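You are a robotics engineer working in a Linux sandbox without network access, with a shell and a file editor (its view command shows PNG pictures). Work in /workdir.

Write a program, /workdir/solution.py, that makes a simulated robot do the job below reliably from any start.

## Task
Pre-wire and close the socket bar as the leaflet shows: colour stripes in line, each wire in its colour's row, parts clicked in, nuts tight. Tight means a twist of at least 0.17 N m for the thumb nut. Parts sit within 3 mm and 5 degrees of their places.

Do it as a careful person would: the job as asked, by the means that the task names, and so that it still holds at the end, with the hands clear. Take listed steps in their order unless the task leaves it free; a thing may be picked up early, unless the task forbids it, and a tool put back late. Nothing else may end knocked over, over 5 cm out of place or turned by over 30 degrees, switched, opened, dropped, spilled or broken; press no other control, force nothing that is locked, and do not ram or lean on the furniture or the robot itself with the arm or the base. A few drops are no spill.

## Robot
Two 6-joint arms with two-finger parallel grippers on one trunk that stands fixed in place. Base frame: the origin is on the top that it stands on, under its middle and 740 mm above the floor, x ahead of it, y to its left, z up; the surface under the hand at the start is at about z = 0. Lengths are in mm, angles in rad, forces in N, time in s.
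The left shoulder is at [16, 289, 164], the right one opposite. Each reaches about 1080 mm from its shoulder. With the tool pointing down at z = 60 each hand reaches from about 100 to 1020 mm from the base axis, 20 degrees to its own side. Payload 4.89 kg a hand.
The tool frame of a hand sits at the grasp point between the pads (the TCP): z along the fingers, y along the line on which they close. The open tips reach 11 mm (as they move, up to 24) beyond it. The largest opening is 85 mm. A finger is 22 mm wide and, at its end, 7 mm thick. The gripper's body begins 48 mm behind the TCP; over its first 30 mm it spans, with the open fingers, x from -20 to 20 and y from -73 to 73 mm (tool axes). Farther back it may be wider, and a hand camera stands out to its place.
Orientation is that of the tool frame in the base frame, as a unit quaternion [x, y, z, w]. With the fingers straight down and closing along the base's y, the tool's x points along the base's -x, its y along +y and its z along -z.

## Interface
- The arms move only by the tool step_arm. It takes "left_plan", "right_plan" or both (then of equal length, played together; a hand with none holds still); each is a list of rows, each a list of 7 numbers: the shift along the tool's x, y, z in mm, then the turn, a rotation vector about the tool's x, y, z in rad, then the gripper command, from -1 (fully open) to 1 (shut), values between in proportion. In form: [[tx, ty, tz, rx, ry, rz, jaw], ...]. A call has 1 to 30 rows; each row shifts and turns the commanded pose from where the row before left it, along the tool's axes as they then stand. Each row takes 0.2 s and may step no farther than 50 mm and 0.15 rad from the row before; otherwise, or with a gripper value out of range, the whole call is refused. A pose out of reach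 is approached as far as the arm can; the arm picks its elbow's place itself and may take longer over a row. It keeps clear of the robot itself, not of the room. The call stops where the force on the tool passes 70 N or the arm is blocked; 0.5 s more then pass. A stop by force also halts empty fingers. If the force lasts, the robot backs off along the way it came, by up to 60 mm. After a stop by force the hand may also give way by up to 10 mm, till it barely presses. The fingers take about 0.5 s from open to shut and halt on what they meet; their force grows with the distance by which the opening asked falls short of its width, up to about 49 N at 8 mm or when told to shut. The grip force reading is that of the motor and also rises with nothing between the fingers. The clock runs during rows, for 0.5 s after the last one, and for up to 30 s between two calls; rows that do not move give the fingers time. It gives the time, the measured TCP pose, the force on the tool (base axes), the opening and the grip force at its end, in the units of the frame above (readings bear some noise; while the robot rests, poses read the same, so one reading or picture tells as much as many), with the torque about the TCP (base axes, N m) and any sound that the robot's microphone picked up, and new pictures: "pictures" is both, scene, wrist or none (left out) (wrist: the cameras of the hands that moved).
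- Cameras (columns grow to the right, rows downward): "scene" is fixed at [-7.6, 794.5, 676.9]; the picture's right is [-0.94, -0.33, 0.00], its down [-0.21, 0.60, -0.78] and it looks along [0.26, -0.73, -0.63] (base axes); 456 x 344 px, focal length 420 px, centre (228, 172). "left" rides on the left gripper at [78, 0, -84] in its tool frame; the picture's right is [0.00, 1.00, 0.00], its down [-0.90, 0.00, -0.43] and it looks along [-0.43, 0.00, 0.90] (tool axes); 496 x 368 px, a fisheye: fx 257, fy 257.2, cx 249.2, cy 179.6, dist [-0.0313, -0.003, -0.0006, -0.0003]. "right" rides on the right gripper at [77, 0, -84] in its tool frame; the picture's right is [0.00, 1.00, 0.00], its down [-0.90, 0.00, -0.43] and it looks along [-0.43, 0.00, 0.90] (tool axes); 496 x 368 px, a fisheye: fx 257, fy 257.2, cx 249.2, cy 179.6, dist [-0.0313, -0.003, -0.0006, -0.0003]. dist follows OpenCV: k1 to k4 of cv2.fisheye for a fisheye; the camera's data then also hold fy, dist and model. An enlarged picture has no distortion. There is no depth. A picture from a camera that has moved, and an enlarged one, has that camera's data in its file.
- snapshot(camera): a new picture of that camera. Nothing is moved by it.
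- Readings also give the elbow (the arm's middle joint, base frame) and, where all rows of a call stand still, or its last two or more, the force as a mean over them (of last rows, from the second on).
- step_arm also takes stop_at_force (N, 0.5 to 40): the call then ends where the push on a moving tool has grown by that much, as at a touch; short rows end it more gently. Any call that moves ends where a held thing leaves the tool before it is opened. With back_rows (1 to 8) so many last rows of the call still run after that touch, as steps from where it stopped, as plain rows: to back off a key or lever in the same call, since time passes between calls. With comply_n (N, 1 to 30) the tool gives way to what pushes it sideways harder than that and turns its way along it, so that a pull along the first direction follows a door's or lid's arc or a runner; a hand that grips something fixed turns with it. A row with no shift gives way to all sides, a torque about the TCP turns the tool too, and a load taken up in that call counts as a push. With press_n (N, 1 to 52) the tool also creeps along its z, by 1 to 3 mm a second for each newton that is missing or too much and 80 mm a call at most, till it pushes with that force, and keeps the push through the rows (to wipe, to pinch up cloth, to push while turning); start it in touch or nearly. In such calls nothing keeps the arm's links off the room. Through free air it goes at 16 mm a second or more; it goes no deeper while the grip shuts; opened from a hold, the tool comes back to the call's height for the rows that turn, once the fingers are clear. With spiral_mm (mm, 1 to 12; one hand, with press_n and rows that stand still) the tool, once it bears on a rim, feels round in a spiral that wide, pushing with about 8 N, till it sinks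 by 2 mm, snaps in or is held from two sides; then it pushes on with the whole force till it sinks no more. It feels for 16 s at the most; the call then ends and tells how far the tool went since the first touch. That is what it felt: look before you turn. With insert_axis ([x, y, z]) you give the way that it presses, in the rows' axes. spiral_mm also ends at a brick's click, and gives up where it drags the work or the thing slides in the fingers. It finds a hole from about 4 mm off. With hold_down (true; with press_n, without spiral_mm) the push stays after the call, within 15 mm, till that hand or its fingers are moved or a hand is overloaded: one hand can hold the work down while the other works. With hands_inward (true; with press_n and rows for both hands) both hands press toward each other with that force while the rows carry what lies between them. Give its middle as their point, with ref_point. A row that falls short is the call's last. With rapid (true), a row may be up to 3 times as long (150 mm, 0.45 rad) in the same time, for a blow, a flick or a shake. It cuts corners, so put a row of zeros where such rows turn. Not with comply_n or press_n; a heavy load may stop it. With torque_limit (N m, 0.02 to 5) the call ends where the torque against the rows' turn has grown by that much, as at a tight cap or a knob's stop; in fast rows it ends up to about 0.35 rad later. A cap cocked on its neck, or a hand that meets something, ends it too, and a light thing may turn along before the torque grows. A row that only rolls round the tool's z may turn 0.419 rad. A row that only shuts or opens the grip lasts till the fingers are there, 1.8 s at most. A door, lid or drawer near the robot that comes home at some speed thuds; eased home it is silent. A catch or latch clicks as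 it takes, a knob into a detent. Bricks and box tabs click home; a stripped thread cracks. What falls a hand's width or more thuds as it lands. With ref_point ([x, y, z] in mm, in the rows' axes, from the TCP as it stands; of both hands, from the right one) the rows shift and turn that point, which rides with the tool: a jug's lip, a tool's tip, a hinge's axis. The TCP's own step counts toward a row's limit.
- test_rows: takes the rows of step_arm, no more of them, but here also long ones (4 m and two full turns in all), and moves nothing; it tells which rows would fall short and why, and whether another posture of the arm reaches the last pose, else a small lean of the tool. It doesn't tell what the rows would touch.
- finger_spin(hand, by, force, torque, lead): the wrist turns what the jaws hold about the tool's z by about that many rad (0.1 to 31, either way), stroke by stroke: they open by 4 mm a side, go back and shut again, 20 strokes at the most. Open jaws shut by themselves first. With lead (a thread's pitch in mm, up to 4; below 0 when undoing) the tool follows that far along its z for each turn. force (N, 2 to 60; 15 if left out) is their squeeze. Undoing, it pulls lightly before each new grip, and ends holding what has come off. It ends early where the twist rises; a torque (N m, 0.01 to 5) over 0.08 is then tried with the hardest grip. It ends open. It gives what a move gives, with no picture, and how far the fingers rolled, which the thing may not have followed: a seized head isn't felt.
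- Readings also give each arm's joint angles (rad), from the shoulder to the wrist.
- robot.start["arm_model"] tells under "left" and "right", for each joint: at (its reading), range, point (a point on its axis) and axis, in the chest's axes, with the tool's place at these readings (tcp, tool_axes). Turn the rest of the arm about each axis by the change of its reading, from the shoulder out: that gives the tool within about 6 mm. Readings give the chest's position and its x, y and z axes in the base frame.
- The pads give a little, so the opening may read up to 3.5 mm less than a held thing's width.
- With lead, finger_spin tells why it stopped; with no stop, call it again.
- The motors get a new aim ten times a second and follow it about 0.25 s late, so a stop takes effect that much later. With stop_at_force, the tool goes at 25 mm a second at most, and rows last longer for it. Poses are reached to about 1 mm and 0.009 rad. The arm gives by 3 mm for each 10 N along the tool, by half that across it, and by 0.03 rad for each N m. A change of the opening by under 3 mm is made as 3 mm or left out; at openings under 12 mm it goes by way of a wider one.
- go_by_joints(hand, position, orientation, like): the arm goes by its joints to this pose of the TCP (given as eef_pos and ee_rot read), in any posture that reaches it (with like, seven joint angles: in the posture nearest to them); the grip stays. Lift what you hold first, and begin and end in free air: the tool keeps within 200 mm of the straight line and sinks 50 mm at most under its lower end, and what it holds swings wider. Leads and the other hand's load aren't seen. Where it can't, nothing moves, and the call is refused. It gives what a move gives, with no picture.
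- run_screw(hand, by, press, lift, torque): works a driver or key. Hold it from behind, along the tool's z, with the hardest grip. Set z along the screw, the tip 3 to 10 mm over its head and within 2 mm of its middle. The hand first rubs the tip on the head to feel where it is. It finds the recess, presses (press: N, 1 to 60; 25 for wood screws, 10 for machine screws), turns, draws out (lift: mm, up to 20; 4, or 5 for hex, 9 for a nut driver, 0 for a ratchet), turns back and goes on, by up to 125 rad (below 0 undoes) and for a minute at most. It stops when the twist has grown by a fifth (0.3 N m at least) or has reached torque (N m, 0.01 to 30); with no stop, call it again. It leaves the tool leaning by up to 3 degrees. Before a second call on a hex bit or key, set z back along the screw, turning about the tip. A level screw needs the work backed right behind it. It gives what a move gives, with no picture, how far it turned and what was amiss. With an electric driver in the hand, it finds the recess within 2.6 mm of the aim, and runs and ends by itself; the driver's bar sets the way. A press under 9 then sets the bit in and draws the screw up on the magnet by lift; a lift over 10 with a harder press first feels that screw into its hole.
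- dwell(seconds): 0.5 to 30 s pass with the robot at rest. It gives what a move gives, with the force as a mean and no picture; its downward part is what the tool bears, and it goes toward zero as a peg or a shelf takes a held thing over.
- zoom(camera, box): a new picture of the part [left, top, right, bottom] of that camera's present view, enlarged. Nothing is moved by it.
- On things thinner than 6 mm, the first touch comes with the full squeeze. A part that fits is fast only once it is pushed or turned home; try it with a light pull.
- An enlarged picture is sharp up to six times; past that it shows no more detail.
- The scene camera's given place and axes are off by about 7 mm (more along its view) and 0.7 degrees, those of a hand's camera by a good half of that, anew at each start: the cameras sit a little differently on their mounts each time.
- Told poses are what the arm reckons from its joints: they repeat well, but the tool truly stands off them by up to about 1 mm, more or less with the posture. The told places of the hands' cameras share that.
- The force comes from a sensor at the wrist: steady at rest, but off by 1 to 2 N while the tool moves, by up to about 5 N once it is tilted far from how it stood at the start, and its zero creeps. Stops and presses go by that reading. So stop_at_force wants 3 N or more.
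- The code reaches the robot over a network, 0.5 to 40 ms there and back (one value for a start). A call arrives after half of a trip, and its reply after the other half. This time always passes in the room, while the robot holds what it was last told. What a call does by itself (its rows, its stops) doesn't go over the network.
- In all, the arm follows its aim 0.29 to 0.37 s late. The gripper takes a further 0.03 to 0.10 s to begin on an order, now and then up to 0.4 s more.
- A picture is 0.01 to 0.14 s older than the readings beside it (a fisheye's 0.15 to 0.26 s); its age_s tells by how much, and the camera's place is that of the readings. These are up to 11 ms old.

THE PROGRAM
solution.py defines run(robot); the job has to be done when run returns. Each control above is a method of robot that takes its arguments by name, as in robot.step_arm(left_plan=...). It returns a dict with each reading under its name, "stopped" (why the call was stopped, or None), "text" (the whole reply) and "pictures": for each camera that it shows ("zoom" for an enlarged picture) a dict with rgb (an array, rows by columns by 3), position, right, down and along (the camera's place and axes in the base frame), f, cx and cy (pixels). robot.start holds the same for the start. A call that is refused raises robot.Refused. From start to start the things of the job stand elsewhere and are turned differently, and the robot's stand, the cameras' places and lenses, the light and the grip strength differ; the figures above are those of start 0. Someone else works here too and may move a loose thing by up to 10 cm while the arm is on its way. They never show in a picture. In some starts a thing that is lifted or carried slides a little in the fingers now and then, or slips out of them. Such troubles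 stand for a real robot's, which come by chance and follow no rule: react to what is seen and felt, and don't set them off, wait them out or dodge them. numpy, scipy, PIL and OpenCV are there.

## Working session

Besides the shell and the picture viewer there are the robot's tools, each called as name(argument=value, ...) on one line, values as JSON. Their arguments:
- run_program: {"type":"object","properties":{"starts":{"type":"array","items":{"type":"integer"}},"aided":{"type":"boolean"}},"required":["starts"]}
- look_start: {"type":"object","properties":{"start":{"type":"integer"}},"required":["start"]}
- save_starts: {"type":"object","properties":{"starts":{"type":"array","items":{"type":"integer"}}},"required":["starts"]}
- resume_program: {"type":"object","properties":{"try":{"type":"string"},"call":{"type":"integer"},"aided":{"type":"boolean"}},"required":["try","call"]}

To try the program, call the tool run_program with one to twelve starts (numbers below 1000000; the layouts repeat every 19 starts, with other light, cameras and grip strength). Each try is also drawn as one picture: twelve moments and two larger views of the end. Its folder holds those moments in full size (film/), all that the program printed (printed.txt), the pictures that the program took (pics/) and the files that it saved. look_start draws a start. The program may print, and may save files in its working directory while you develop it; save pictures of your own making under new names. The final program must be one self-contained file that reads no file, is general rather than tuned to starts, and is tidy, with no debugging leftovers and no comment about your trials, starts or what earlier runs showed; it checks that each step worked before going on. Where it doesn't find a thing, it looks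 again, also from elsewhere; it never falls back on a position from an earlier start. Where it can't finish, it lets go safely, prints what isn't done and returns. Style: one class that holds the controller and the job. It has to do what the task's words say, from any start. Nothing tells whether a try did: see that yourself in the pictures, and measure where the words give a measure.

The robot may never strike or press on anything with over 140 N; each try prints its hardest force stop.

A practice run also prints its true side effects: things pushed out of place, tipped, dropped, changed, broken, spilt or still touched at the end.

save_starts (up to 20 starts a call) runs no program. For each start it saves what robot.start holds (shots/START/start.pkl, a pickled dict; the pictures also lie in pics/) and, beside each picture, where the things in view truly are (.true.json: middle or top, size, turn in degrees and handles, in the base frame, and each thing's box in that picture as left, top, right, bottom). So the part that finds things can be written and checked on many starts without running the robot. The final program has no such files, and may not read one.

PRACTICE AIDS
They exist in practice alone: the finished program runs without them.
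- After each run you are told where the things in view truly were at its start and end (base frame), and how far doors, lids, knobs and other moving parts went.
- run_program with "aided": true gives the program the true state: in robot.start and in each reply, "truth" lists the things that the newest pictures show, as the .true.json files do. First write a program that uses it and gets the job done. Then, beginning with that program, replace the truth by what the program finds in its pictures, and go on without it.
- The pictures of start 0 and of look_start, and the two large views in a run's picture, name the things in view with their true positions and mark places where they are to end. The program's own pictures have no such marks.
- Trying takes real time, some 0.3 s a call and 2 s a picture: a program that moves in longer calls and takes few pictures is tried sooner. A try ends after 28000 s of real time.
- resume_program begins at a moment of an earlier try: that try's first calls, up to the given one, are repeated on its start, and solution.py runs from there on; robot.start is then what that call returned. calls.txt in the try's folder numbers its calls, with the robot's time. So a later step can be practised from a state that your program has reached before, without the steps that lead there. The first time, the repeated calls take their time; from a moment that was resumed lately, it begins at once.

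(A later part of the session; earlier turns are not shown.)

run_program(starts=[208,209,210,211,212,213,214,215,216,217,218,219])

```text
start 208: the program ran to its end; ended at 1279 s after 614 calls; force stops 0; side effects: none; picture: runs/050_start208/film.png
truly, at the start (base frame, mm): back cover middle [376.0, -19.0, 28.0], turned -90.0 degrees; switch module middle [205.0, 284.0, 21.0], turned -60.0 degrees; socket module middle [218.0, 139.0, 21.0], turned 177.0 degrees; socket module middle [335.0, 290.0, 21.0], turned -89.0 degrees; socket module middle [252.0, 394.0, 13.0], turned -85.0 degrees; green link wire middle [280.0, -232.0, 24.0], turned -90.0 degrees; green link wire middle [280.0, -286.0, 24.0], turned -90.0 degrees; green link wire middle [280.0, -340.0, 24.0], turned -90.0 degrees; blue link wire middle [325.0, -232.0, 24.0], turned -90.0 degrees; blue link wire middle [325.0, -286.0, 24.0], turned -90.0 degrees; blue link wire middle [325.0, -340.0, 24.0], turned -90.0 degrees; red link wire middle [235.0, -232.0, 24.0], turned -90.0 degrees; red link wire middle [235.0, -286.0, 24.0], turned -90.0 degrees; red link wire middle [235.0, -340.0, 24.0], turned -90.0 degrees; red tail wire middle [233.0, -380.0, 45.0], turned -90.0 degrees; green tail wire middle [278.0, -380.0, 45.0], turned -90.0 degrees
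truly, at the end (base frame, mm): back cover middle [300.0, -30.0, 41.0], turned -90.0 degrees; switch module middle [299.0, 42.0, 22.0], turned -89.0 degrees; socket module middle [300.0, -102.0, 22.0], turned -90.0 degrees; socket module middle [300.0, -54.0, 22.0], turned -90.0 degrees; socket module middle [300.0, -6.0, 22.0], turned -90.0 degrees; green link wire middle [300.0, -78.0, 41.0], turned -89.0 degrees; green link wire middle [300.0, -30.0, 41.0], turned -90.0 degrees; green link wire middle [299.0, 18.0, 41.0], turned -89.0 degrees; blue link wire middle [315.0, -30.0, 41.0], turned -90.0 degrees; blue link wire middle [314.0, 18.0, 41.0], turned -90.0 degrees; blue link wire middle [315.0, -78.0, 41.0], turned -90.0 degrees; red link wire middle [285.0, -78.0, 41.0], turned -90.0 degrees; red link wire middle [284.0, 18.0, 41.0], turned -90.0 degrees; red link wire middle [285.0, -30.0, 41.0], turned -89.0 degrees; red tail wire middle [284.0, 54.0, 63.0], turned 45.0 degrees; green tail wire middle [299.0, 54.0, 63.0], turned -90.0 degrees
The socket bar is assembled.

start 209: the program ran to its end; ended at 1222 s after 581 calls; force stops 0; side effects: none; picture: runs/050_start209/film.png
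truly, at the start (base frame, mm): back cover middle [469.0, 19.0, 28.0], turned -87.0 degrees; switch module middle [216.0, 264.0, 21.0], turned 23.0 degrees; socket module middle [199.0, 77.0, 21.0], turned 88.0 degrees; socket module middle [324.0, 246.0, 21.0], turned -41.0 degrees; socket module middle [206.0, 388.0, 13.0], turned -147.0 degrees; green link wire middle [280.0, -232.0, 24.0], turned -90.0 degrees; green link wire middle [280.0, -286.0, 24.0], turned -90.0 degrees; green link wire middle [280.0, -340.0, 24.0], turned -90.0 degrees; blue link wire middle [325.0, -232.0, 24.0], turned -90.0 degrees; blue link wire middle [325.0, -286.0, 24.0], turned -90.0 degrees; blue link wire middle [325.0, -340.0, 24.0], turned -90.0 degrees; red link wire middle [235.0, -232.0, 24.0], turned -90.0 degrees; red link wire middle [235.0, -286.0, 24.0], turned -90.0 degrees; red link wire middle [235.0, -340.0, 24.0], turned -90.0 degrees; red tail wire middle [233.0, -380.0, 45.0], turned -90.0 degrees; green tail wire middle [278.0, -380.0, 45.0], turned -90.0 degrees
truly, at the end (base frame, mm): back cover middle [301.0, -29.0, 41.0], turned -90.0 degrees; socket module middle [300.0, -53.0, 22.0], turned -89.0 degrees; green link wire middle [301.0, -77.0, 41.0], turned -90.0 degrees; green link wire middle [300.0, -29.0, 41.0], turned -90.0 degrees; green link wire middle [300.0, 19.0, 41.0], turned -90.0 degrees; blue link wire middle [315.0, -29.0, 41.0], turned -90.0 degrees; blue link wire middle [315.0, 19.0, 41.0], turned -90.0 degrees; blue link wire middle [316.0, -77.0, 41.0], turned -89.0 degrees; green tail wire middle [300.0, 55.0, 63.0], turned -55.0 degrees; blue tail wire middle [315.0, 55.0, 63.0], turned -44.0 degrees; cable bush middle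 [300.0, 55.0, 65.0], turned 90.0 degrees; thumb nut middle [299.0, 93.0, 69.0], turned -131.0 degrees; thumb nut middle [301.0, -151.0, 69.0], turned 119.0 degrees
The socket bar is assembled.

start 210: the program ran to its end; ended at 1332 s after 754 calls; force stops 0; side effects: none; picture: runs/050_start210/film.png
truly, at the start (base frame, mm): back cover middle [440.0, -110.0, 28.0], turned -89.0 degrees; switch module middle [230.0, 13.0, 21.0], turned -180.0 degrees; socket module middle [248.0, 172.0, 21.0], turned -72.0 degrees; socket module middle [141.0, 270.0, 13.0], turned -42.0 degrees; socket module middle [346.0, 49.0, 21.0], turned -171.0 degrees; green link wire middle [280.0, -332.0, 24.0], turned -90.0 degrees; green link wire middle [280.0, -386.0, 24.0], turned -90.0 degrees; green link wire middle [280.0, -440.0, 24.0], turned -90.0 degrees; blue link wire middle [325.0, -332.0, 24.0], turned -90.0 degrees; blue link wire middle [325.0, -386.0, 24.0], turned -90.0 degrees; blue link wire middle [325.0, -440.0, 24.0], turned -90.0 degrees; red link wire middle [235.0, -332.0, 24.0], turned -90.0 degrees; red link wire middle [235.0, -386.0, 24.0], turned -90.0 degrees; red link wire middle [235.0, -440.0, 24.0], turned -90.0 degrees; red tail wire middle [233.0, -480.0, 45.0], turned -90.0 degrees; green tail wire middle [278.0, -480.0, 45.0], turned -90.0 degrees
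truly, at the end (base frame, mm): back cover middle [300.0, -132.0, 41.0], turned -90.0 degrees; switch module middle [300.0, -59.0, 22.0], turned -90.0 degrees; socket module middle [300.0, -155.0, 22.0], turned -90.0 degrees; socket module middle [300.0, -107.0, 22.0], turned -90.0 degrees; socket module middle [300.0, -203.0, 22.0], turned -90.0 degrees; green link wire middle [300.0, -179.0, 41.0], turned -90.0 degrees; green link wire middle [300.0, -131.0, 41.0], turned -90.0 degrees; green link wire middle [300.0, -83.0, 41.0], turned -90.0 degrees; blue link wire middle [315.0, -131.0, 41.0], turned -90.0 degrees; blue link wire middle [315.0, -83.0, 41.0], turned -90.0 degrees; blue link wire middle [315.0, -179.0, 41.0], turned -90.0 degrees; red link wire middle [285.0, -179.0, 41.0], turned 90.0 degrees; red link wire middle [285.0, -83.0, 41.0], turned 90.0 degrees; red link wire middle [285.0, -131.0, 41.0], turned -90.0 degrees; red tail wire middle [289.0, -47.0, 62.0], turned 45.0 degrees; green tail wire middle [302.0, -48.0, 62.0], turned -45.0 degrees
Stopped: no green tail is in sight. Not fitted: green tail, red tail, blue tail, thumb nut, thumb nut

start 211: the program ran to its end; ended at 1362 s after 650 calls; force stops 0; side effects: none; picture: runs/050_start211/film.png
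truly, at the start (base frame, mm): back cover middle [390.0, 40.0, 28.0], turned -89.0 degrees; switch module middle [257.0, 221.0, 21.0], turned 0.0 degrees; socket module middle [179.0, 34.0, 21.0], turned -161.0 degrees; socket module middle [184.0, 409.0, 19.0], turned 13.0 degrees; socket module middle [270.0, 342.0, 21.0], turned 55.0 degrees; green link wire middle [231.0, -182.0, 24.0], turned -90.0 degrees; green link wire middle [231.0, -236.0, 24.0], turned -90.0 degrees; green link wire middle [231.0, -290.0, 24.0], turned -90.0 degrees; blue link wire middle [276.0, -182.0, 24.0], turned -90.0 degrees; blue link wire middle [276.0, -236.0, 24.0], turned -90.0 degrees; blue link wire middle [276.0, -290.0, 24.0], turned -90.0 degrees; red link wire middle [186.0, -182.0, 24.0], turned -90.0 degrees; red link wire middle [186.0, -236.0, 24.0], turned -90.0 degrees; red link wire middle [186.0, -290.0, 24.0], turned -90.0 degrees; red tail wire middle [183.0, -330.0, 45.0], turned -90.0 degrees; green tail wire middle [228.0, -331.0, 45.0], turned -90.0 degrees
truly, at the end (base frame, mm): back cover middle [251.0, 21.0, 41.0], turned -90.0 degrees; switch module middle [251.0, 93.0, 22.0], turned -90.0 degrees; socket module middle [251.0, -51.0, 22.0], turned -90.0 degrees; socket module middle [251.0, 45.0, 22.0], turned -90.0 degrees; socket module middle [251.0, -3.0, 22.0], turned -90.0 degrees; green link wire middle [251.0, -27.0, 41.0], turned -90.0 degrees; green link wire middle [251.0, 21.0, 41.0], turned -90.0 degrees; green link wire middle [251.0, 69.0, 41.0], turned -90.0 degrees; blue link wire middle [266.0, 21.0, 41.0], turned -90.0 degrees; blue link wire middle [266.0, 69.0, 41.0], turned -90.0 degrees; blue link wire middle [266.0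, -27.0, 41.0], turned -90.0 degrees; green tail wire middle [251.0, 105.0, 63.0], turned -45.0 degrees; blue tail wire middle [266.0, 105.0, 63.0], turned -46.0 degrees; cable bush middle [250.0, 105.0, 65.0], turned -90.0 degrees; thumb nut middle [251.0, 143.0, 69.0], turned -30.0 degrees; thumb nut middle [251.0, -101.0, 69.0], turned 145.0 degrees
The socket bar is assembled.

start 212: the program ran to its end; ended at 1368 s after 638 calls; force stops 0; side effects: none; picture: runs/050_start212/film.png
truly, at the start (base frame, mm): back cover middle [390.0, 40.0, 28.0], turned -89.0 degrees; switch module middle [186.0, 212.0, 21.0], turned -144.0 degrees; socket module middle [158.0, 9.0, 21.0], turned 21.0 degrees; socket module middle [298.0, 387.0, 21.0], turned 61.0 degrees; socket module middle [222.0, 414.0, 18.0], turned 168.0 degrees; green link wire middle [230.0, -182.0, 24.0], turned -90.0 degrees; green link wire middle [230.0, -236.0, 24.0], turned -90.0 degrees; green link wire middle [230.0, -290.0, 24.0], turned -90.0 degrees; blue link wire middle [275.0, -182.0, 24.0], turned -90.0 degrees; blue link wire middle [275.0, -236.0, 24.0], turned -90.0 degrees; blue link wire middle [275.0, -290.0, 24.0], turned -90.0 degrees; red link wire middle [185.0, -182.0, 24.0], turned -90.0 degrees; red link wire middle [185.0, -236.0, 24.0], turned -90.0 degrees; red link wire middle [185.0, -290.0, 24.0], turned -90.0 degrees; red tail wire middle [183.0, -330.0, 45.0], turned -90.0 degrees; green tail wire middle [228.0, -330.0, 45.0], turned -90.0 degrees
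truly, at the end (base frame, mm): back cover middle [250.0, 21.0, 41.0], turned -90.0 degrees; switch module middle [250.0, 93.0, 22.0], turned -90.0 degrees; socket module middle [251.0, -51.0, 22.0], turned -90.0 degrees; socket module middle [250.0, -3.0, 22.0], turned -89.0 degrees; socket module middle [250.0, 45.0, 22.0], turned -89.0 degrees; green link wire middle [250.0, -27.0, 41.0], turned -90.0 degrees; green link wire middle [250.0, 21.0, 41.0], turned -89.0 degrees; green link wire middle [250.0, 69.0, 41.0], turned -89.0 degrees; blue link wire middle [265.0, 21.0, 41.0], turned -90.0 degrees; blue link wire middle [265.0, 69.0, 41.0], turned -89.0 degrees; blue link wire middle [265.0, -27.0, 41.0], turned -90.0 degrees; red link wire middle [235.0, -27.0, 41.0], turned -89.0 degrees; red link wire middle [235.0, 69.0, 41.0], turned -89.0 degrees; red link wire middle [235.0, 21.0, 41.0], turned -89.0 degrees; red tail wire middle [234.0, 105.0, 63.0], turned 47.0 degrees; green tail wire middle [249.0, 105.0, 63.0], turned -91.0 degrees
The socket bar is assembled.

start 213: the program ran to its end; ended at 1230 s after 588 calls; force stops 0; side effects: none; picture: runs/050_start213/film.png
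truly, at the start (base frame, mm): back cover middle [440.0, 90.0, 28.0], turned -89.0 degrees; switch module middle [201.0, 374.0, 21.0], turned -86.0 degrees; socket module middle [261.0, 284.0, 21.0], turned -143.0 degrees; socket module middle [308.0, 434.0, 21.0], turned -45.0 degrees; socket module middle [336.0, 261.0, 21.0], turned 167.0 degrees; green link wire middle [280.0, -132.0, 24.0], turned -90.0 degrees; green link wire middle [280.0, -186.0, 24.0], turned -90.0 degrees; green link wire middle [280.0, -240.0, 24.0], turned -90.0 degrees; blue link wire middle [325.0, -132.0, 24.0], turned -90.0 degrees; blue link wire middle [325.0, -186.0, 24.0], turned -90.0 degrees; blue link wire middle [325.0, -240.0, 24.0], turned -90.0 degrees; red link wire middle [235.0, -132.0, 24.0], turned -90.0 degrees; red link wire middle [235.0, -186.0, 24.0], turned -90.0 degrees; red link wire middle [235.0, -240.0, 24.0], turned -90.0 degrees; red tail wire middle [233.0, -280.0, 45.0], turned -90.0 degrees; green tail wire middle [278.0, -280.0, 45.0], turned -90.0 degrees
truly, at the end (base frame, mm): back cover middle [300.0, 69.0, 41.0], turned -90.0 degrees; switch module middle [300.0, 142.0, 22.0], turned -89.0 degrees; socket module middle [300.0, 46.0, 22.0], turned -89.0 degrees; socket module middle [300.0, 94.0, 22.0], turned -89.0 degrees; socket module middle [301.0, -2.0, 22.0], turned -90.0 degrees; green link wire middle [300.0, 22.0, 41.0], turned -90.0 degrees; green link wire middle [300.0, 70.0, 41.0], turned -90.0 degrees; green link wire middle [300.0, 118.0, 41.0], turned -90.0 degrees; blue link wire middle [315.0, 70.0, 41.0], turned -90.0 degrees; blue link wire middle [315.0, 118.0, 41.0], turned -90.0 degrees; blue link wire middle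 [315.0, 22.0, 41.0], turned -90.0 degrees; red link wire middle [285.0, 22.0, 41.0], turned -90.0 degrees; red link wire middle [285.0, 118.0, 41.0], turned -90.0 degrees; red link wire middle [285.0, 70.0, 41.0], turned -89.0 degrees; red tail wire middle [285.0, 154.0, 63.0], turned -45.0 degrees; green tail wire middle [300.0, 154.0, 63.0], turned -44.0 degrees
The socket bar is assembled.

start 214: the program ran to its end; ended at 1492 s after 730 calls; force stops 0; side effects: none; picture: runs/050_start214/film.png
truly, at the start (base frame, mm): back cover middle [390.0, 140.0, 28.0], turned -89.0 degrees; switch module middle [200.0, 440.0, 21.0], turned -88.0 degrees; socket module middle [211.0, 340.0, 21.0], turned -57.0 degrees; socket module middle [221.0, 516.0, 18.0], turned 60.0 degrees; socket module middle [304.0, 456.0, 21.0], turned 62.0 degrees; green link wire middle [230.0, -82.0, 24.0], turned -90.0 degrees; green link wire middle [230.0, -136.0, 24.0], turned -90.0 degrees; green link wire middle [230.0, -190.0, 24.0], turned -90.0 degrees; blue link wire middle [275.0, -82.0, 24.0], turned -90.0 degrees; blue link wire middle [275.0, -136.0, 24.0], turned -90.0 degrees; blue link wire middle [275.0, -190.0, 24.0], turned -90.0 degrees; red link wire middle [185.0, -82.0, 24.0], turned -90.0 degrees; red link wire middle [185.0, -136.0, 24.0], turned -90.0 degrees; red link wire middle [185.0, -190.0, 24.0], turned -90.0 degrees; red tail wire middle [183.0, -230.0, 45.0], turned -90.0 degrees; green tail wire middle [228.0, -230.0, 45.0], turned -90.0 degrees
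truly, at the end (base frame, mm): back cover middle [250.0, 121.0, 41.0], turned -89.0 degrees; socket module middle [250.0, 145.0, 22.0], turned -89.0 degrees; socket module middle [250.0, 97.0, 22.0], turned -90.0 degrees; blue link wire middle [265.0, 121.0, 41.0], turned -90.0 degrees; blue tail wire middle [264.0, 205.0, 63.0], turned -45.0 degrees; cable bush middle [250.0, 205.0, 65.0], turned 90.0 degrees; thumb nut middle [249.0, 243.0, 69.0], turned -15.0 degrees; thumb nut middle [251.0, -1.0, 69.0], turned -112.0 degrees; socket bar frame middle [250.0, 121.0, 41.0], turned -90.0 degrees; socket bar leaflet middle [572.0, 168.0, 133.0], turned -90.0 degrees; socket bar board middle [295.0, 120.0, 9.0], turned -90.0 degrees
The socket bar is assembled.

start 215: the program ran to its end; ended at 1228 s after 590 calls; force stops 0; side effects: none; picture: runs/050_start215/film.png
truly, at the start (base frame, mm): back cover middle [409.0, -50.0, 28.0], turned -89.0 degrees; switch module middle [241.0, 464.0, 21.0], turned 105.0 degrees; socket module middle [227.0, 216.0, 21.0], turned -4.0 degrees; socket module middle [273.0, 542.0, 13.0], turned -48.0 degrees; socket module middle [335.0, 355.0, 21.0], turned -86.0 degrees; green link wire middle [280.0, -82.0, 24.0], turned -90.0 degrees; green link wire middle [280.0, -136.0, 24.0], turned -90.0 degrees; green link wire middle [280.0, -190.0, 24.0], turned -90.0 degrees; blue link wire middle [325.0, -82.0, 24.0], turned -90.0 degrees; blue link wire middle [325.0, -136.0, 24.0], turned -90.0 degrees; blue link wire middle [325.0, -190.0, 24.0], turned -90.0 degrees; green tail wire middle [278.0, -230.0, 45.0], turned -90.0 degrees; blue tail wire middle [323.0, -230.0, 45.0], turned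 -90.0 degrees; cable bush middle [475.0, 211.0, 15.0], turned -24.0 degrees; thumb nut middle [488.0, -40.0, 16.0], turned -126.0 degrees; thumb nut middle [395.0, -242.0, 16.0], turned -77.0 degrees
truly, at the end (base frame, mm): back cover middle [299.0, 120.0, 41.0], turned -90.0 degrees; switch module middle [299.0, 193.0, 22.0], turned -90.0 degrees; socket module middle [300.0, 49.0, 22.0], turned -90.0 degrees; socket module middle [300.0, 145.0, 22.0], turned -89.0 degrees; socket module middle [300.0, 97.0, 22.0], turned -89.0 degrees; green link wire middle [300.0, 73.0, 41.0], turned -90.0 degrees; green link wire middle [300.0, 121.0, 41.0], turned -89.0 degrees; green link wire middle [300.0, 169.0, 41.0], turned -90.0 degrees; blue link wire middle [315.0, 121.0, 41.0], turned -90.0 degrees; blue link wire middle [315.0, 169.0, 41.0], turned -90.0 degrees; blue link wire middle [315.0, 73.0, 41.0], turned -90.0 degrees; green tail wire middle [299.0, 205.0, 63.0], turned -46.0 degrees; blue tail wire middle [314.0, 205.0, 63.0], turned -44.0 degrees; cable bush middle [299.0, 204.0, 65.0], turned -89.0 degrees; thumb nut middle [299.0, 243.0, 69.0], turned 144.0 degrees; thumb nut middle [301.0, -1.0, 69.0], turned -100.0 degrees
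The socket bar is assembled.

start 216: the program ran to its end; ended at 1287 s after 642 calls; force stops 0; side effects: none; picture: runs/050_start216/film.png
truly, at the start (base frame, mm): back cover middle [440.0, -10.0, 28.0], turned -89.0 degrees; switch module middle [231.0, 238.0, 21.0], turned -121.0 degrees; socket module middle [234.0, 163.0, 21.0], turned 39.0 degrees; socket module middle [167.0, 372.0, 13.0], turned -167.0 degrees; socket module middle [334.0, 303.0, 21.0], turned 141.0 degrees; green link wire middle [280.0, -232.0, 24.0], turned -90.0 degrees; green link wire middle [280.0, -286.0, 24.0], turned -90.0 degrees; green link wire middle [280.0, -340.0, 24.0], turned -90.0 degrees; blue link wire middle [325.0, -232.0, 24.0], turned -90.0 degrees; blue link wire middle [325.0, -286.0, 24.0], turned -90.0 degrees; blue link wire middle [325.0, -340.0, 24.0], turned -90.0 degrees; red link wire middle [235.0, -232.0, 24.0], turned -90.0 degrees; red link wire middle [235.0, -286.0, 24.0], turned -90.0 degrees; red link wire middle [235.0, -340.0, 24.0], turned -90.0 degrees; red tail wire middle [233.0, -380.0, 45.0], turned -90.0 degrees; green tail wire middle [278.0, -380.0, 45.0], turned -90.0 degrees
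truly, at the end (base frame, mm): back cover middle [300.0, -28.0, 41.0], turned -90.0 degrees; switch module middle [299.0, 43.0, 22.0], turned -90.0 degrees; socket module middle [300.0, -101.0, 22.0], turned -90.0 degrees; socket module middle [299.0, -5.0, 22.0], turned -90.0 degrees; socket module middle [300.0, -53.0, 22.0], turned -90.0 degrees; green link wire middle [300.0, -77.0, 41.0], turned -90.0 degrees; green link wire middle [300.0, -29.0, 41.0], turned -90.0 degrees; green link wire middle [299.0, 19.0, 41.0], turned -90.0 degrees; blue link wire middle [315.0, -29.0, 41.0], turned -90.0 degrees; blue link wire middle [314.0, 19.0, 41.0], turned -90.0 degrees; blue link wire middle [315.0, -77.0, 41.0], turned -90.0 degrees; red link wire middle [285.0, -77.0, 41.0], turned -90.0 degrees; red link wire middle [284.0, 19.0, 41.0], turned -90.0 degrees; red link wire middle [285.0, -29.0, 41.0], turned -91.0 degrees; red tail wire middle [284.0, 55.0, 62.0], turned 45.0 degrees; green tail wire middle [299.0, 55.0, 62.0], turned -89.0 degrees
The socket bar is assembled.

start 217: the program ran to its end; ended at 1303 s after 606 calls; force stops 0; side effects: none; picture: runs/050_start217/film.png
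truly, at the start (base frame, mm): back cover middle [377.0, -3.0, 28.0], turned -88.0 degrees; switch module middle [188.0, 287.0, 21.0], turned -105.0 degrees; socket module middle [169.0, 180.0, 21.0], turned -136.0 degrees; socket module middle [304.0, 363.0, 21.0], turned 90.0 degrees; socket module middle [224.0, 388.0, 21.0], turned 160.0 degrees; green link wire middle [230.0, -182.0, 24.0], turned -90.0 degrees; green link wire middle [230.0, -236.0, 24.0], turned -90.0 degrees; green link wire middle [230.0, -290.0, 24.0], turned -90.0 degrees; blue link wire middle [275.0, -182.0, 24.0], turned -90.0 degrees; blue link wire middle [275.0, -236.0, 24.0], turned -90.0 degrees; blue link wire middle [275.0, -290.0, 24.0], turned -90.0 degrees; red link wire middle [185.0, -182.0, 24.0], turned -90.0 degrees; red link wire middle [185.0, -236.0, 24.0], turned -90.0 degrees; red link wire middle [185.0, -290.0, 24.0], turned -90.0 degrees; red tail wire middle [183.0, -330.0, 45.0], turned -90.0 degrees; green tail wire middle [228.0, -330.0, 45.0], turned -90.0 degrees
truly, at the end (base frame, mm): back cover middle [249.0, 21.0, 41.0], turned -90.0 degrees; switch module middle [249.0, 92.0, 22.0], turned -90.0 degrees; socket module middle [249.0, -52.0, 22.0], turned -90.0 degrees; socket module middle [249.0, -4.0, 22.0], turned -90.0 degrees; socket module middle [249.0, 44.0, 22.0], turned -90.0 degrees; green link wire middle [249.0, -28.0, 41.0], turned -90.0 degrees; green link wire middle [249.0, 20.0, 41.0], turned -90.0 degrees; green link wire middle [249.0, 68.0, 41.0], turned -90.0 degrees; blue link wire middle [264.0, 20.0, 41.0], turned -90.0 degrees; blue link wire middle [264.0, 68.0, 41.0], turned -90.0 degrees; blue link wire middle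 [264.0, -28.0, 41.0], turned -90.0 degrees; red link wire middle [234.0, -28.0, 41.0], turned -90.0 degrees; red link wire middle [234.0, 68.0, 41.0], turned -90.0 degrees; red link wire middle [234.0, 20.0, 41.0], turned -90.0 degrees; red tail wire middle [234.0, 104.0, 63.0], turned 45.0 degrees; green tail wire middle [249.0, 104.0, 63.0], turned -45.0 degrees
The socket bar is assembled.

start 218: the program ran to its end; ended at 1370 s after 636 calls; force stops 0; side effects: none; picture: runs/050_start218/film.png
truly, at the start (base frame, mm): back cover middle [425.0, 113.0, 28.0], turned 86.0 degrees; switch module middle [309.0, 372.0, 21.0], turned 124.0 degrees; socket module middle [217.0, 262.0, 21.0], turned 48.0 degrees; socket module middle [343.0, 461.0, 19.0], turned -99.0 degrees; socket module middle [217.0, 434.0, 21.0], turned 98.0 degrees; green link wire middle [280.0, -132.0, 24.0], turned -90.0 degrees; green link wire middle [280.0, -186.0, 24.0], turned -90.0 degrees; green link wire middle [280.0, -240.0, 24.0], turned -90.0 degrees; blue link wire middle [325.0, -132.0, 24.0], turned -90.0 degrees; blue link wire middle [325.0, -186.0, 24.0], turned -90.0 degrees; blue link wire middle [325.0, -240.0, 24.0], turned -90.0 degrees; red link wire middle [235.0, -132.0, 24.0], turned -90.0 degrees; red link wire middle [235.0, -186.0, 24.0], turned -90.0 degrees; red link wire middle [235.0, -240.0, 24.0], turned -90.0 degrees; red tail wire middle [233.0, -280.0, 45.0], turned -90.0 degrees; green tail wire middle [278.0, -280.0, 45.0], turned -90.0 degrees
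truly, at the end (base frame, mm): back cover middle [300.0, 68.0, 41.0], turned -90.0 degrees; switch module middle [299.0, 141.0, 22.0], turned -90.0 degrees; socket module middle [300.0, -3.0, 22.0], turned -90.0 degrees; socket module middle [300.0, 93.0, 22.0], turned -90.0 degrees; socket module middle [300.0, 45.0, 22.0], turned -89.0 degrees; green link wire middle [300.0, 21.0, 41.0], turned -90.0 degrees; green link wire middle [300.0, 69.0, 41.0], turned -90.0 degrees; green link wire middle [300.0, 117.0, 41.0], turned -90.0 degrees; blue link wire middle [315.0, 69.0, 41.0], turned -90.0 degrees; blue link wire middle [315.0, 117.0, 41.0], turned -89.0 degrees; blue link wire middle [315.0, 21.0, 41.0], turned -90.0 degrees; red link wire middle [285.0, 21.0, 41.0], turned -90.0 degrees; red link wire middle [285.0, 117.0, 41.0], turned -90.0 degrees; green tail wire middle [299.0, 153.0, 63.0], turned -45.0 degrees; blue tail wire middle [314.0, 153.0, 63.0], turned 6.0 degrees; cable bush middle [300.0, 152.0, 65.0], turned -89.0 degrees
The socket bar is assembled.

start 219: the program ran to its end; ended at 1228 s after 599 calls; force stops 0; side effects: none; picture: runs/050_start219/film.png
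truly, at the start (base frame, mm): back cover middle [425.0, 206.0, 28.0], turned -91.0 degrees; switch module middle [207.0, 235.0, 21.0], turned -13.0 degrees; socket module middle [210.0, 34.0, 21.0], turned 128.0 degrees; socket module middle [289.0, 459.0, 19.0], turned 88.0 degrees; socket module middle [327.0, 298.0, 21.0], turned -162.0 degrees; green link wire middle [280.0, -132.0, 24.0], turned -90.0 degrees; green link wire middle [280.0, -186.0, 24.0], turned -90.0 degrees; green link wire middle [280.0, -240.0, 24.0], turned -90.0 degrees; blue link wire middle [325.0, -132.0, 24.0], turned -90.0 degrees; blue link wire middle [325.0, -186.0, 24.0], turned -90.0 degrees; blue link wire middle [325.0, -240.0, 24.0], turned -90.0 degrees; red link wire middle [235.0, -132.0, 24.0], turned -90.0 degrees; red link wire middle [235.0, -186.0, 24.0], turned -90.0 degrees; red link wire middle [235.0, -240.0, 24.0], turned -90.0 degrees; red tail wire middle [233.0, -280.0, 45.0], turned -90.0 degrees; green tail wire middle [278.0, -280.0, 45.0], turned -90.0 degrees
truly, at the end (base frame, mm): back cover middle [300.0, 72.0, 41.0], turned -90.0 degrees; switch module middle [299.0, 143.0, 22.0], turned -90.0 degrees; socket module middle [300.0, -1.0, 22.0], turned -90.0 degrees; socket module middle [299.0, 95.0, 22.0], turned -90.0 degrees; socket module middle [299.0, 47.0, 22.0], turned -89.0 degrees; green link wire middle [300.0, 23.0, 41.0], turned -90.0 degrees; green link wire middle [299.0, 71.0, 41.0], turned -90.0 degrees; green link wire middle [299.0, 119.0, 41.0], turned -89.0 degrees; blue link wire middle [314.0, 71.0, 41.0], turned -90.0 degrees; blue link wire middle [314.0, 119.0, 41.0], turned -90.0 degrees; blue link wire middle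 [315.0, 23.0, 41.0], turned -90.0 degrees; red link wire middle [285.0, 23.0, 41.0], turned -89.0 degrees; red link wire middle [284.0, 119.0, 41.0], turned -90.0 degrees; green tail wire middle [299.0, 155.0, 63.0], turned -91.0 degrees; blue tail wire middle [314.0, 155.0, 63.0], turned -45.0 degrees; cable bush middle [300.0, 156.0, 65.0], turned 90.0 degrees
The socket bar is assembled.
```

```bash
cd /workdir; python3 dev/an.py 50 140 16; grep -c pop runs/050*/log.txt
```

```text
## 208 layout 18
  spirals 3
  2/133 locate socket module [333.87 290.33 33.73] r[0. 0.] yaw 91.29 0.01 d 0.0 misfit 2.86
  2/133 RETRY the socket module is not where it was
  2/138 strays [366.84 229.78 19.34]
  2/147 examine socket module [366.34 229.55 33.76] r[0. 0.] yaw 93.96 misfit -1 share 0.94 from [366.84 229.78 19.34]
  8/300 held [-0.03 -0.14 0.33] r[-0.03 -0.04] yaw 1.73 0.99
  17/516 released 2.4 clicked False
  17/519 pressed 0.54 True
  17/520 #520 795s step l [299.7, 55.7, 94.6] y-89.8 t0.7 F[0.8, -0.1, 0.5] o41.6 g0.0 stopped in row 1 (left hand): the held thing left the tool; th
  18/527 inspect thumb nut [ 503.77 -277.05 15.75] r[0. 0.] yaw 158.74 0.55 d 0.88
  18/536 examine thumb nut [ 508.62 -277.04 15.81] r[ 0.84 -37.34] yaw 177.68 misfit 0.03 share 0.88 from [ 504.46 -276.7 7.84]
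  18/536 plan thumb nut right last False cost 10.42 w 24.8 lean 0.13 0.52 roll 0 
## 209 layout 0
  spirals 3
  0/92 held [ 1.01 0.45 -0.38] r[ 0.02 -0.22] yaw -0.05 1.0
  6/249 entry [1.05 0.1 ] [ 0.04 -0.4 -0.23]
  13/405 spiral [1.53 0.92 0.34] False [-0.03, 0.31, -0.01]
  16/475 entry [-1.19 0.36] [ 0.17 0.3 -0.06]
  17/509 released 1.54 clicked False
  17/513 pressed 0.31 True
  17/514 #514 805s step l [299.2, 54.9, 94.4] y-90.2 t0.2 F[-0.1, -0.3, 0.2] o41.2 g0.0 stopped in row 1 (left hand): the held thing left the tool; t
  19/570 spiral [-0.79 0.21 7.66] False [0.06, -0.04, 0.01]
## 210 layout 1
  0/85 RETRY a finger met something beside the switch module
  0/92 inspect switch module [226.67 18.46 36.94] r[0. 0.] yaw 4.56 0.11 d 7.33
  0/101 examine switch module [229.89 74.54 29.4 ] r[-78.16 -14.79] yaw -16.08 misfit 1.14 share 0.0 from [230.11 12.79 20.82]
  0/101 RETRY the switch module is not where it was
  0/106 strays [228.53 71.95 19.81]
  0/115 examine switch module [228.1 71.38 34.35] r[0. 0.] yaw 3.74 misfit -1 share 1.0 from [228.53 71.95 19.81]
  6/278 held [ 0. -0.51 -3.08] r[-0.09 0.01] yaw 0.48 0.85
  17/565 #565 853s step r [299.7, -47.6, 105.9] y89.8 t0.5 F[0.6, 0.8, 0.9] o49.9 g36.8 {'stop_at_force': 11} heard: pop, pop
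  17/566 #566 855s step r [299.3, -47.5, 88.8] y89.8 t0.1 F[1.1, -0.2, 4.0] o49.9 g36.9 {'stop_at_force': 11} heard: pop
  17/569 released 0.14 clicked False
  17/572 pressed -1.57 True
  15/584 RETRY the green tail is not home
  15/589 RETRY the green tail can't be gripped where it lies
  ... 33
  15/742 examine green tail [316.51 -30.81 33.5 ] r[ 0.94 -23.56] yaw 50.59 misfit 2.3 share 0.47 from [335.81 -49.01 10.64]
  15/748 strays
  15/751 STOPPED no green tail is in sight
## 211 layout 2
  spirals 3
  0/92 held [1.09 0.73 0.61] r[ 0.02 -0.2 ] yaw 0.06 0.99
  1/98 plan socket module right last False cost 8.74 w 45 lean 0.26 0.26 roll 0 
  1/103 inspect socket module [171.8 441.66 -11.33] r[0. 0.] yaw -168.55 0.61 d 45.48
  1/112 examine socket module [183.35 412.43 31.73] r[15.2 -3.76] yaw -166.67 misfit -1 share 0.99 from [182.08 415.82 11.65]
  1/113 plan socket module right last False cost 9.68 w 45 lean 0.32 0.26 roll 0.24 
  1/120 RETRY the socket module is not between the fingers
  1/123 plan socket module right last False cost 10.61 w 45 lean 0.32 0.26 roll 0.24 
  1/134 examine socket module [183.41 412.75 31.66] r[15.01 -3.59] yaw -166.81 misfit -1 share 1.0 from [183.39 408.91 19.27]
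  1/135 plan socket module right last False cost 10.58 w 45 lean 0.32 0.26 roll 0.24 
  1/145 held [-0. -0.21 -4.13] r[ 0. -0.06] yaw -0.05 0.39
  1/155 inspect socket module [ 390.03 -238.3 40.8 ] r[0. 0.] yaw 1.78 0.28 d 8.67
  1/164 examine socket module [ 374.26 -236.71 35.29] r[0. 0.] yaw -4.17 misfit 0.13 share 0.74 from [ 389.69 -240.8 36.09]
  14/476 entry [ 1.05 -0.37] [ 0.08 -0.11 0.25]
  ... 17
  17/562 pressed 0.37 True
  17/563 #563 892s step l [248.2, 104.4, 94.6] y-90.3 t0.2 F[0.3, 0.2, 0.1] o41.6 g0.0 stopped in row 1 (left hand): the held thing left the tool; th
  19/639 spiral [-0.48 1.99 7.47] False [0.03, 0.01, 0.01]
## 212 layout 3
  spirals 1
  1/104 inspect socket module [221.58 432.78 4.46] r[0. 0.] yaw -12.61 0.6 d 24.05
  1/113 examine socket module [223.15 417.02 31.91] r[-13.23 -2.99] yaw -12.33 misfit -1 share 0.88 from [221.28 420.45 12.1 ]
  1/115 plan socket module right last False cost 6.81 w 45 lean 0.13 0.13 roll 0.12 
  1/125 held [ 0.02 -1.35 0.57] r[-0.05 -0.03] yaw -0.05 0.78
  2/169 RETRY the socket module is not between the fingers
  2/176 inspect socket module [297.38 388.17 30.03] r[0. 0.] yaw -119.60 0.3 d 5.83
  2/185 examine socket module [261.86 359.48 26.67] r[123.17 -12.5 ] yaw 68.25 misfit 1.81 share 0.0 from [298.54 387. 22.63]
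  2/185 RETRY the socket module is not where it was
  2/190 strays [230.87 342.12 19.75]
  2/199 examine socket module [231.69 341.3 34.93] r[0. 0.] yaw -117.29 misfit 0.11 share 0.73 from [230.87 342.12 19.75]
  9/375 held [ 0. -0.04 -0.56] r[-0.06 -0. ] yaw 1.15 0.89
  17/569 released 1.2 clicked False
  17/572 pressed -0.01 True
## 213 layout 4
  spirals 1
  0/72 plan switch module right last False cost 5.52 w 45 lean 0.13 0.13 roll 0 
  3/161 locate socket module [336.34 261.33 35.05] r[0. 0.] yaw -12.96 0.08 d 0.03 misfit 2.54
  3/161 RETRY the socket module is not where it was
  3/166 strays [392.3 287.4 19.71]
  3/175 examine socket module [391.66 286.72 34.38] r[0. 0.] yaw -15.66 misfit -1 share 0.89 from [392.3 287.4 19.71]
  15/459 spiral [2.31 0.8 0.32] False [-0.06, 0.18, 0.03]
  16/493 check [-0.17 0.79 2.54] r[0. 0.] yaw 0.14 0.82
  17/519 released 0.88 clicked False
  17/522 pressed -0.11 True
  17/523 #523 814s step l [299.7, 152.6, 94.6] y-90.0 t0.1 F[0.5, 0.5, 0.8] o41.2 g0.1 stopped in row 1 (left hand): the held thing left the tool; th
## 214 layout 5
  0/74 plan switch module right last False cost 6.56 w 45 lean 0.26 0.26 roll 0 
  0/80 plan switch module right last False cost 6.27 w 45 lean 0.13 0.13 roll 0 
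  1/120 plan socket module right last False cost 12.68 w 45 lean 0.35 0.26 roll -0.24 
  1/125 inspect socket module [208.87 531.62 12.75] r[0. 0.] yaw -124.85 0.67 d 17.45
  1/134 examine socket module [220.59 519.63 31.1 ] r[ 5.66 -9.51] yaw -120.24 misfit -1 share 0.96 from [218.96 523.72 11.6 ]
  1/135 plan socket module right last False cost 10.88 w 45 lean 0.42 0.52 roll 0.24 
  1/142 RETRY the socket module is not between the fingers
  1/148 plan socket module right last False cost 11.65 w 45 lean 0.42 0.52 roll 0.24 
  1/153 inspect socket module [216.2 528.13 18.27] r[0. 0.] yaw -125.76 0.72 d 16.11
  1/162 examine socket module [220.78 519.93 30.95] r[ 5.79 -9.03] yaw -121.80 misfit -1 share 0.95 from [220.64 517.07 18.42]
  1/162 plan socket module right last False cost 10.98 w 45 lean 0.42 0.52 roll -0.24 
  1/169 RETRY the socket module is not between the fingers
  1/173 plan socket module right last False cost 11.7 w 45 lean 0.42 0.52 roll -0.24 
  ... 32
  17/664 pressed -0.18 True
  17/665 #665 1059s step l [248.1, 203.8, 94.1] y-90.0 t0.2 F[-0.2, 0.0, 0.7] o41.2 g0.1 stopped in row 1 (left hand): the held thing left the tool; 
  19/714 #714 1304s step l [202.0, 279.1, 129.7] y-90.2 t0.3 F[-0.4, -0.7, 0.6] o24.8 g43.4 left hand out of reach, approached as far as the arm can:
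## 215 layout 6
  spirals 1
  0/93 examine switch module [240.62 463.86 34.32] r[0. 0.] yaw -75.39 misfit -1 share 1.0 from [240.28 465.45 19.47]
  14/439 spiral [ 3.49 0.91 -1.27] False [-0.11, 0.15, 0.01]
  17/504 locate cable bush [475.67 211.15 19.56] r[0. 0.] yaw 155.72 0.89 d 2.65 misfit 0.12
  17/521 released 1.22 clicked False
  17/524 pressed -0.02 True
## 216 layout 7
  spirals 1
  1/111 plan socket module right last False cost 13.22 w 45 lean 0.29 0.26 roll -0.12 
  1/120 plan socket module right last False cost 11.79 w 45 lean 0.26 0.26 roll 0 
  11/385 held [ 0.16 -1.19 -0.25] r[-0.02 -0.03] yaw 16.30 0.95
  17/546 examine cable bush [372.77 119.45 20.85] r[0. 0.] yaw -146.99 misfit 0.02 share 0.94 from [372.85 119.39 15.08]
  17/564 #564 843s step l [300.1, 55.0, 89.1] y-90.2 t0.3 F[-0.2, -0.6, 2.4] o49.9 g42.2 {'stop_at_force': 11} heard: pop
  18/600 spiral [-1.81 0.19 6.91] False [0.04, 0.13, 0.0]
## 217 layout 8
  spirals 1
  0/81 locate switch module [187.81 287.49 35.11] r[0. 0.] yaw 75.30 0.01 d 0.0 misfit 3.26
  0/81 RETRY the switch module is not where it was
  0/86 strays [253.98 232.67 19.95]
  0/95 examine switch module [253.55 232.54 34.8 ] r[0. 0.] yaw 76.30 misfit -1 share 0.95 from [253.98 232.67 19.95]
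  14/433 held [0.36 0.42 0.11] r[-0.1 1.17] yaw -0.03 1.0
  17/517 released 1.98 clicked False
  17/520 pressed 0.22 True
  17/521 #521 829s step l [250.8, 105.0, 95.1] y-90.3 t0.2 F[-0.5, -0.2, -0.2] o41.6 g0.1 stopped in row 1 (left hand): the held thing left the tool;
## 218 layout 9
  spirals 2
  1/105 inspect socket module [342.24 464.45 32.94] r[0. 0.] yaw 85.96 0.73 d 8.91
  1/114 examine socket module [343.14 464.27 31.28] r[-2.38 15.3 ] yaw 80.92 misfit -1 share 0.97 from [344.26 466.62 11.54]
  2/139 plan socket module right last False cost 6.87 w 45 lean 0.13 0.13 roll 0 
  2/149 plan socket module right last False cost 5.54 w 45 lean 0.13 0.13 roll 0 
  14/457 spiral [0.21 3.58 1.21] False [-0.31, 0.13, -0.02]
  15/480 spiral [ 2.29 -2.36 0.95] False [0.29, 0.04, -0.03]
  17/540 released 2.54 clicked False
  17/543 pressed 0.87 True
  17/544 #544 893s step l [300.1, 153.3, 95.6] y-90.0 t0.0 F[-0.1, 0.4, -0.2] o41.1 g0.1 stopped in row 1 (left hand): the held thing left the tool; 
  19/580 inspect thumb nut [502.69 176.79 15.77] r[0. 0.] yaw 178.80 0.59 d 3.1
  19/589 examine thumb nut [507.58 176.63 16.99] r[ 1.04 -48. ] yaw 178.52 misfit 0.14 share 0.86 from [504.67 174.43 8.04]
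  19/589 plan thumb nut left last False cost 11.95 w 24.8 lean 0.05 0.79 roll 0 
## 219 layout 10
  spirals 1
  1/104 inspect socket module [289.98 462.54 31.16] r[0. 0.] yaw -86.42 0.62 d 8.02
  1/113 examine socket module [289.58 463.53 31.58] r[ 0.82 -18.33] yaw -92.44 misfit -1 share 0.99 from [288.38 466.95 11.66]
  1/115 plan socket module left last True cost 4.24 w 45 lean 0.32 0.0 roll 0 
  1/115 plan socket module left last True cost 2.84 w 45 lean 0.32 0.0 roll 0 
  1/128 examine socket module [289.84 463.73 31.51] r[ 0.93 -18.04] yaw -92.44 misfit -1 share 0.99 from [289.59 459.44 19.24]
  1/128 plan socket module left last True cost 2.84 w 45 lean 0.32 0.0 roll 0 
  4/214 held [-0.08 -0.65 -0.82] r[-0.1 0. ] yaw 1.07 0.95
  6/258 held [-0.06 -0.11 -2.16] r[-0. 0.03] yaw -0.07 0.92
  17/507 examine cable bush [362.68 103.33 21.75] r[0. 0.] yaw 171.98 misfit 0.11 share 0.76 from [361.06 104.32 15.16]
  17/528 released 0.02 clicked False
  17/533 pressed -1.9 True
  17/534 #534 815s step l [299.2, 154.4, 94.9] y-90.2 t0.2 F[0.1, 0.4, 2.7] o41.7 g0.3 stopped in row 1 (left hand): the held thing left the tool; th
runs/050_start208/log.txt:0
runs/050_start209/log.txt:0
runs/050_start210/log.txt:2
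runs/050_start211/log.txt:1
runs/050_start212/log.txt:0
runs/050_start213/log.txt:0
runs/050_start214/log.txt:0
runs/050_start215/log.txt:0
runs/050_start216/log.txt:1
runs/050_start217/log.txt:1
runs/050_start218/log.txt:0
runs/050_start219/log.txt:0
```

```bash
cd /workdir && for s in 210 211 216 217; do echo "## $s"; grep -n pop runs/050_start$s/log.txt | cut -c1-200; done; echo; awk '/===== 17/{p=1} p' runs/050_start210/log.txt | head -60 | cut -c1-170; echo; awk '/===== 17/{p=1} /===== 18/{p=0} p' runs/050_start216/log.txt | tail -42 | cut -c1-170
```

```text
## 210
676:#565 853s step r [299.7, -47.6, 105.9] y89.8 t0.5 F[0.6, 0.8, 0.9] o49.9 g36.8 {'stop_at_force': 11}  heard: pop, pop
678:#566 855s step r [299.3, -47.5, 88.8] y89.8 t0.1 F[1.1, -0.2, 4.0] o49.9 g36.9 {'stop_at_force': 11}  heard: pop
## 211
676:#562 891s step l [248.6, 103.8, 94.7] y-90.3 t0.3 F[-2.0, -0.4, 21.3] o38.4 g5.8   heard: snap, pop
## 216
681:#564 843s step l [300.1, 55.0, 89.1] y-90.2 t0.3 F[-0.2, -0.6, 2.4] o49.9 g42.2 {'stop_at_force': 11}  heard: pop
## 217
637:#520 828s step l [250.8, 105.0, 94.6] y-90.4 t0.3 F[-1.4, 0.3, 20.6] o38.4 g2.8   heard: snap, pop

   ===== 17 cable bush
   plan cable bush right last True cost 3.37 w 50 lean 0.0 0.0 roll 0 [ 0.   -0.   15.81] [84.   0.  51.6] r[0. 0.] yaw 180.00
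#547 827s step r [379.2, -44.5, 142.2] y80.5 t0.5 F[0.1, 0.1, -0.2] o61.7 g0.0  
   view 548
   inspect cable bush [379.05 -47.67  22.96] r[0. 0.] yaw -173.71 0.99 d 1.48
   plan cable bush right last True cost 3.37 w 50 lean 0.0 0.0 roll 0 [ 0.   -0.   15.81] [84.   0.  51.6] r[0. 0.] yaw 180.00
#551 832s step r [379.3, -47.7, 93.6] y6.5 t0.2 F[1.0, 0.5, 1.1] o61.2 g0.1  
   view 552
   locate cable bush [379.12 -46.79  21.  ] r[0. 0.] yaw -173.64 0.92 d 2.15 misfit 0.1
#553 833s step r [379.4, -46.4, 66.9] y6.5 t0.2 F[1.3, 0.6, 0.6] o61.2 g0.0  
#554 835s step r [379.5, -46.6, 36.8] y6.5 t0.2 F[1.1, 0.2, 0.7] o61.2 g0.0 {'stop_at_force': 10} 
#555 837s step r [379.5, -46.6, 37.0] y6.5 t0.2 F[0.6, 0.1, 0.9] o49.9 g36.3  
#556 838s step r [379.0, -46.6, 92.0] y6.5 t0.2 F[1.2, 0.7, -0.2] o49.9 g36.7  
#557 842s step r [348.8, -84.4, 140.8] y89.5 t0.1 F[1.2, 0.5, 0.4] o49.9 g37.3  
   view 558
#559 845s step r [249.9, -85.0, 141.1] y89.8 t0.1 F[1.5, 0.5, 0.2] o49.9 g37.2  
   view 560
   bar [-2.25 -0.11  0.36] r[0. 0.] yaw 0.07 1.0
   guide [-0.09  0.1   0.  ] r[0. 0.] yaw 0.00 0.7
#561 848s step r [299.0, -46.8, 141.3] y89.8 t0.1 F[0.6, 0.1, 1.0] o49.9 g37.1  
   view 562
   held [-0.04 -0.11  0.29] r[0.01 0.02] yaw -0.05 0.98
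#563 849s step r [300.3, -47.7, 133.6] y89.8 t0.1 F[1.1, 0.4, 0.9] o49.9 g36.5  
   entry [ 0.73 -0.48] [ 0.04  0.1  -0.11]
#564 851s step r [299.4, -46.8, 119.8] y90.4 t0.2 F[1.3, 0.4, 1.5] o49.9 g36.6 {'stop_at_force': 11} 
   entry [-0.19  0.4 ] [-0.04  0.19  0.45]
#565 853s step r [299.7, -47.6, 105.9] y89.8 t0.5 F[0.6, 0.8, 0.9] o49.9 g36.8 {'stop_at_force': 11}  heard: pop, pop
   entry [ 0.26 -0.33] [ 0.2  -0.38 -0.11]
#566 855s step r [299.3, -47.5, 88.8] y89.8 t0.1 F[1.1, -0.2, 4.0] o49.9 g36.9 {'stop_at_force': 11}  heard: pop
   lowered 0.04 off [-0.27 -0.28]
#567 856s step r [299.4, -47.4, 88.9] y89.8 t0.2 F[1.2, 0.1, 1.2] o49.9 g36.7  
#568 857s step r [299.3, -47.4, 88.8] y89.8 t0.2 F[1.5, 0.0, 0.5] o58.8 g0.1  
#569 858s step r [299.2, -47.5, 143.7] y89.8 t0.2 F[0.9, -0.1, -0.3] o58.8 g0.1  
   released 0.14 clicked False
#570 861s step r [299.4, -47.3, 140.2] y89.8 t0.2 F[1.1, -0.5, 0.5] o40.8 g0.1  
#571 863s step r [299.1, -47.4, 107.2] y89.8 t0.2 F[1.2, 0.4, 1.1] o40.8 g0.1  
#572 866s step r [299.0, -48.2, 93.7] y89.8 t0.0 F[-1.0, -2.5, 19.7] o42.0 g3.8   heard: snap
   pressed -1.57 True
#573 867s step r [299.2, -48.9, 94.3] y90.0 t0.2 F[0.5, 0.5, 1.3] o40.8 g0.0  
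#574 868s step r [299.2, -48.9, 94.3] y89.8 t0.2 F[0.5, 0.3, 1.2] o54.0 g0.1  
#575 870s step r [298.7, -48.1, 150.9] y89.8 t0.2 F[1.4, 0.5, 0.2] o54.0 g0.1  
#577 876s step r [291.8, 0.4, 214.1] y-80.3 t14.3 F[1.1, -0.3, -0.6] o54.0 g0.1  
   view 578
#580 882s step r [261.5, -79.0, 214.8] y39.6 t14.5 F[0.8, 0.8, 0.1] o54.0 g0.0  
   view 581
#583 887s step r [345.0, -64.4, 213.8] y159.9 t14.1 F[0.5, -0.8, 0.9] o54.0 g0.1  
   view 584
   wirecheck green tail [ 0. -0.  0.] r[ 3.72 -1.26] yaw -0.04
   wirecheck red tail [0. 0. 0.] r[ 3.67 -2.12] yaw -0.07
   wirecheck blue tail [0. 0. 0.] r[ 1.37 -2.22] yaw -0.03
   SAVED at call 584
   ===== 15 green tail
   RETRY the green tail is not home
#585 907s step r [345.0, -64.4, 213.8] y159.8 t14.1 F[0.5, -0.6, 1.0] o64.8 g0.1  
#586 908s step r [345.0, -64.4, 213.8] y159.8 t14.1 F[0.3, -0.2, 0.6] o64.8 g0.1  
#588 934s step r [302.5, -47.0, 185.5] y39.4 t0.2 F[1.2, -0.1, 0.6] o64.8 g0.2  
   view 589
   inspect green tail [296.57 -49.27  26.49] r[ 4.24 -0.73] yaw 89.96 0.95 d 3.31
   RETRY the green tail can't be gripped where it lies
#590 954s step r [302.5, -47.0, 185.4] y39.4 t0.3 F[0.9, 0.2, 0.6] o76.1 g0.0  

#545 814s step l [375.4, 82.3, 142.7] y94.2 t14.5 F[-0.4, -0.6, -1.8] o61.1 g0.0  
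   view 546
   examine cable bush [372.77 119.45  20.85] r[0. 0.] yaw -146.99 misfit 0.02 share 0.94 from [372.85 119.39  15.08]
   plan cable bush left last True cost 3.5 w 50 lean 0.0 0.0 roll 0 [ 0.   -0.   15.81] [84.   0.  51.6] r[0. 0.] yaw 0.00
#549 819s step l [371.8, 118.8, 91.4] y33.1 t0.2 F[-0.4, -1.1, -1.3] o61.1 g0.0  
   view 550
   locate cable bush [372.78 119.49  20.92] r[0. 0.] yaw -146.97 0.97 d 0.09 misfit 0.01
#551 820s step l [372.7, 119.4, 66.7] y33.1 t0.2 F[0.7, -0.9, -0.9] o61.1 g0.0  
#552 822s step l [373.2, 119.4, 36.9] y33.1 t0.4 F[0.2, -0.7, -0.8] o61.1 g0.0 {'stop_at_force': 10} 
#553 824s step l [373.2, 119.4, 37.0] y33.1 t0.4 F[0.0, -0.6, -0.8] o49.9 g41.5  
#554 825s step l [372.6, 119.4, 91.9] y33.1 t0.4 F[-0.2, -1.2, -1.3] o49.9 g41.4  
#555 830s step l [350.4, 94.4, 140.5] y-89.9 t0.2 F[-0.4, -0.3, -1.8] o49.9 g41.6  
   view 556
#557 833s step l [250.4, 94.5, 140.1] y-90.4 t0.2 F[0.2, -1.0, -0.8] o49.9 g41.9  
   view 558
   bar [ 0.92  0.18 -0.07] r[0. 0.] yaw 0.04 0.99
   guide [ 0. -0.  0.] r[0. 0.] yaw -0.00 0.0
#559 836s step l [299.4, 55.3, 140.4] y-89.8 t0.2 F[-0.1, -0.9, -1.2] o49.9 g41.9  
   view 560
   held [-0.09  0.1   0.4 ] r[-0.03  0.02] yaw 0.16 0.98
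#561 837s step l [299.4, 55.4, 134.5] y-89.9 t0.5 F[0.2, -0.9, -1.5] o49.9 g41.7  
   entry [-0.3   0.08] [0.21 0.16 0.1 ]
#562 839s step l [299.4, 55.4, 119.8] y-89.9 t0.5 F[0.0, -1.2, -1.3] o49.9 g41.7 {'stop_at_force': 11} 
   entry [-0.3   0.08] [0.21 0.16 0.1 ]
#563 841s step l [299.4, 55.3, 106.4] y-90.2 t0.2 F[0.2, -1.3, -1.2] o49.9 g42.1 {'stop_at_force': 11} 
   entry [-0.23 -0.09] [-0.03 -0.08 -0.14]
#564 843s step l [300.1, 55.0, 89.1] y-90.2 t0.3 F[-0.2, -0.6, 2.4] o49.9 g42.2 {'stop_at_force': 11}  heard: pop
   lowered 0.03 off [ 0.49 -0.36]
#565 844s step l [300.2, 54.9, 89.1] y-90.2 t0.2 F[-0.4, -0.7, 1.5] o49.9 g41.6   heard: snap
#566 844s step l [300.0, 54.9, 88.0] y-90.2 t0.2 F[0.0, -0.7, -1.4] o58.9 g0.0  
#567 846s step l [299.7, 55.5, 143.5] y-90.2 t0.2 F[0.3, -1.0, -1.6] o58.9 g0.0  
   released 0.03 clicked True
#569 850s step l [346.8, 73.3, 208.6] y-159.1 t14.3 F[0.2, -0.8, -1.2] o58.9 g0.0  
   view 570
#572 856s step l [261.4, 86.8, 208.5] y-39.0 t14.2 F[0.2, -0.9, -1.7] o58.9 g0.1  
   view 573
#575 861s step l [292.5, 6.1, 208.9] y81.7 t14.7 F[0.5, -0.9, -2.3] o58.9 g0.1  
   view 576
   wirecheck green tail [0. 0. 0.] r[-0.2  -0.65] yaw 0.00
   wirecheck red tail [0. 0. 0.] r[ 0.27 -0.62] yaw -0.00
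   wirecheck blue tail [0. 0. 0.] r[ 0.06 -0.65] yaw -0.00
   SAVED at call 576
```

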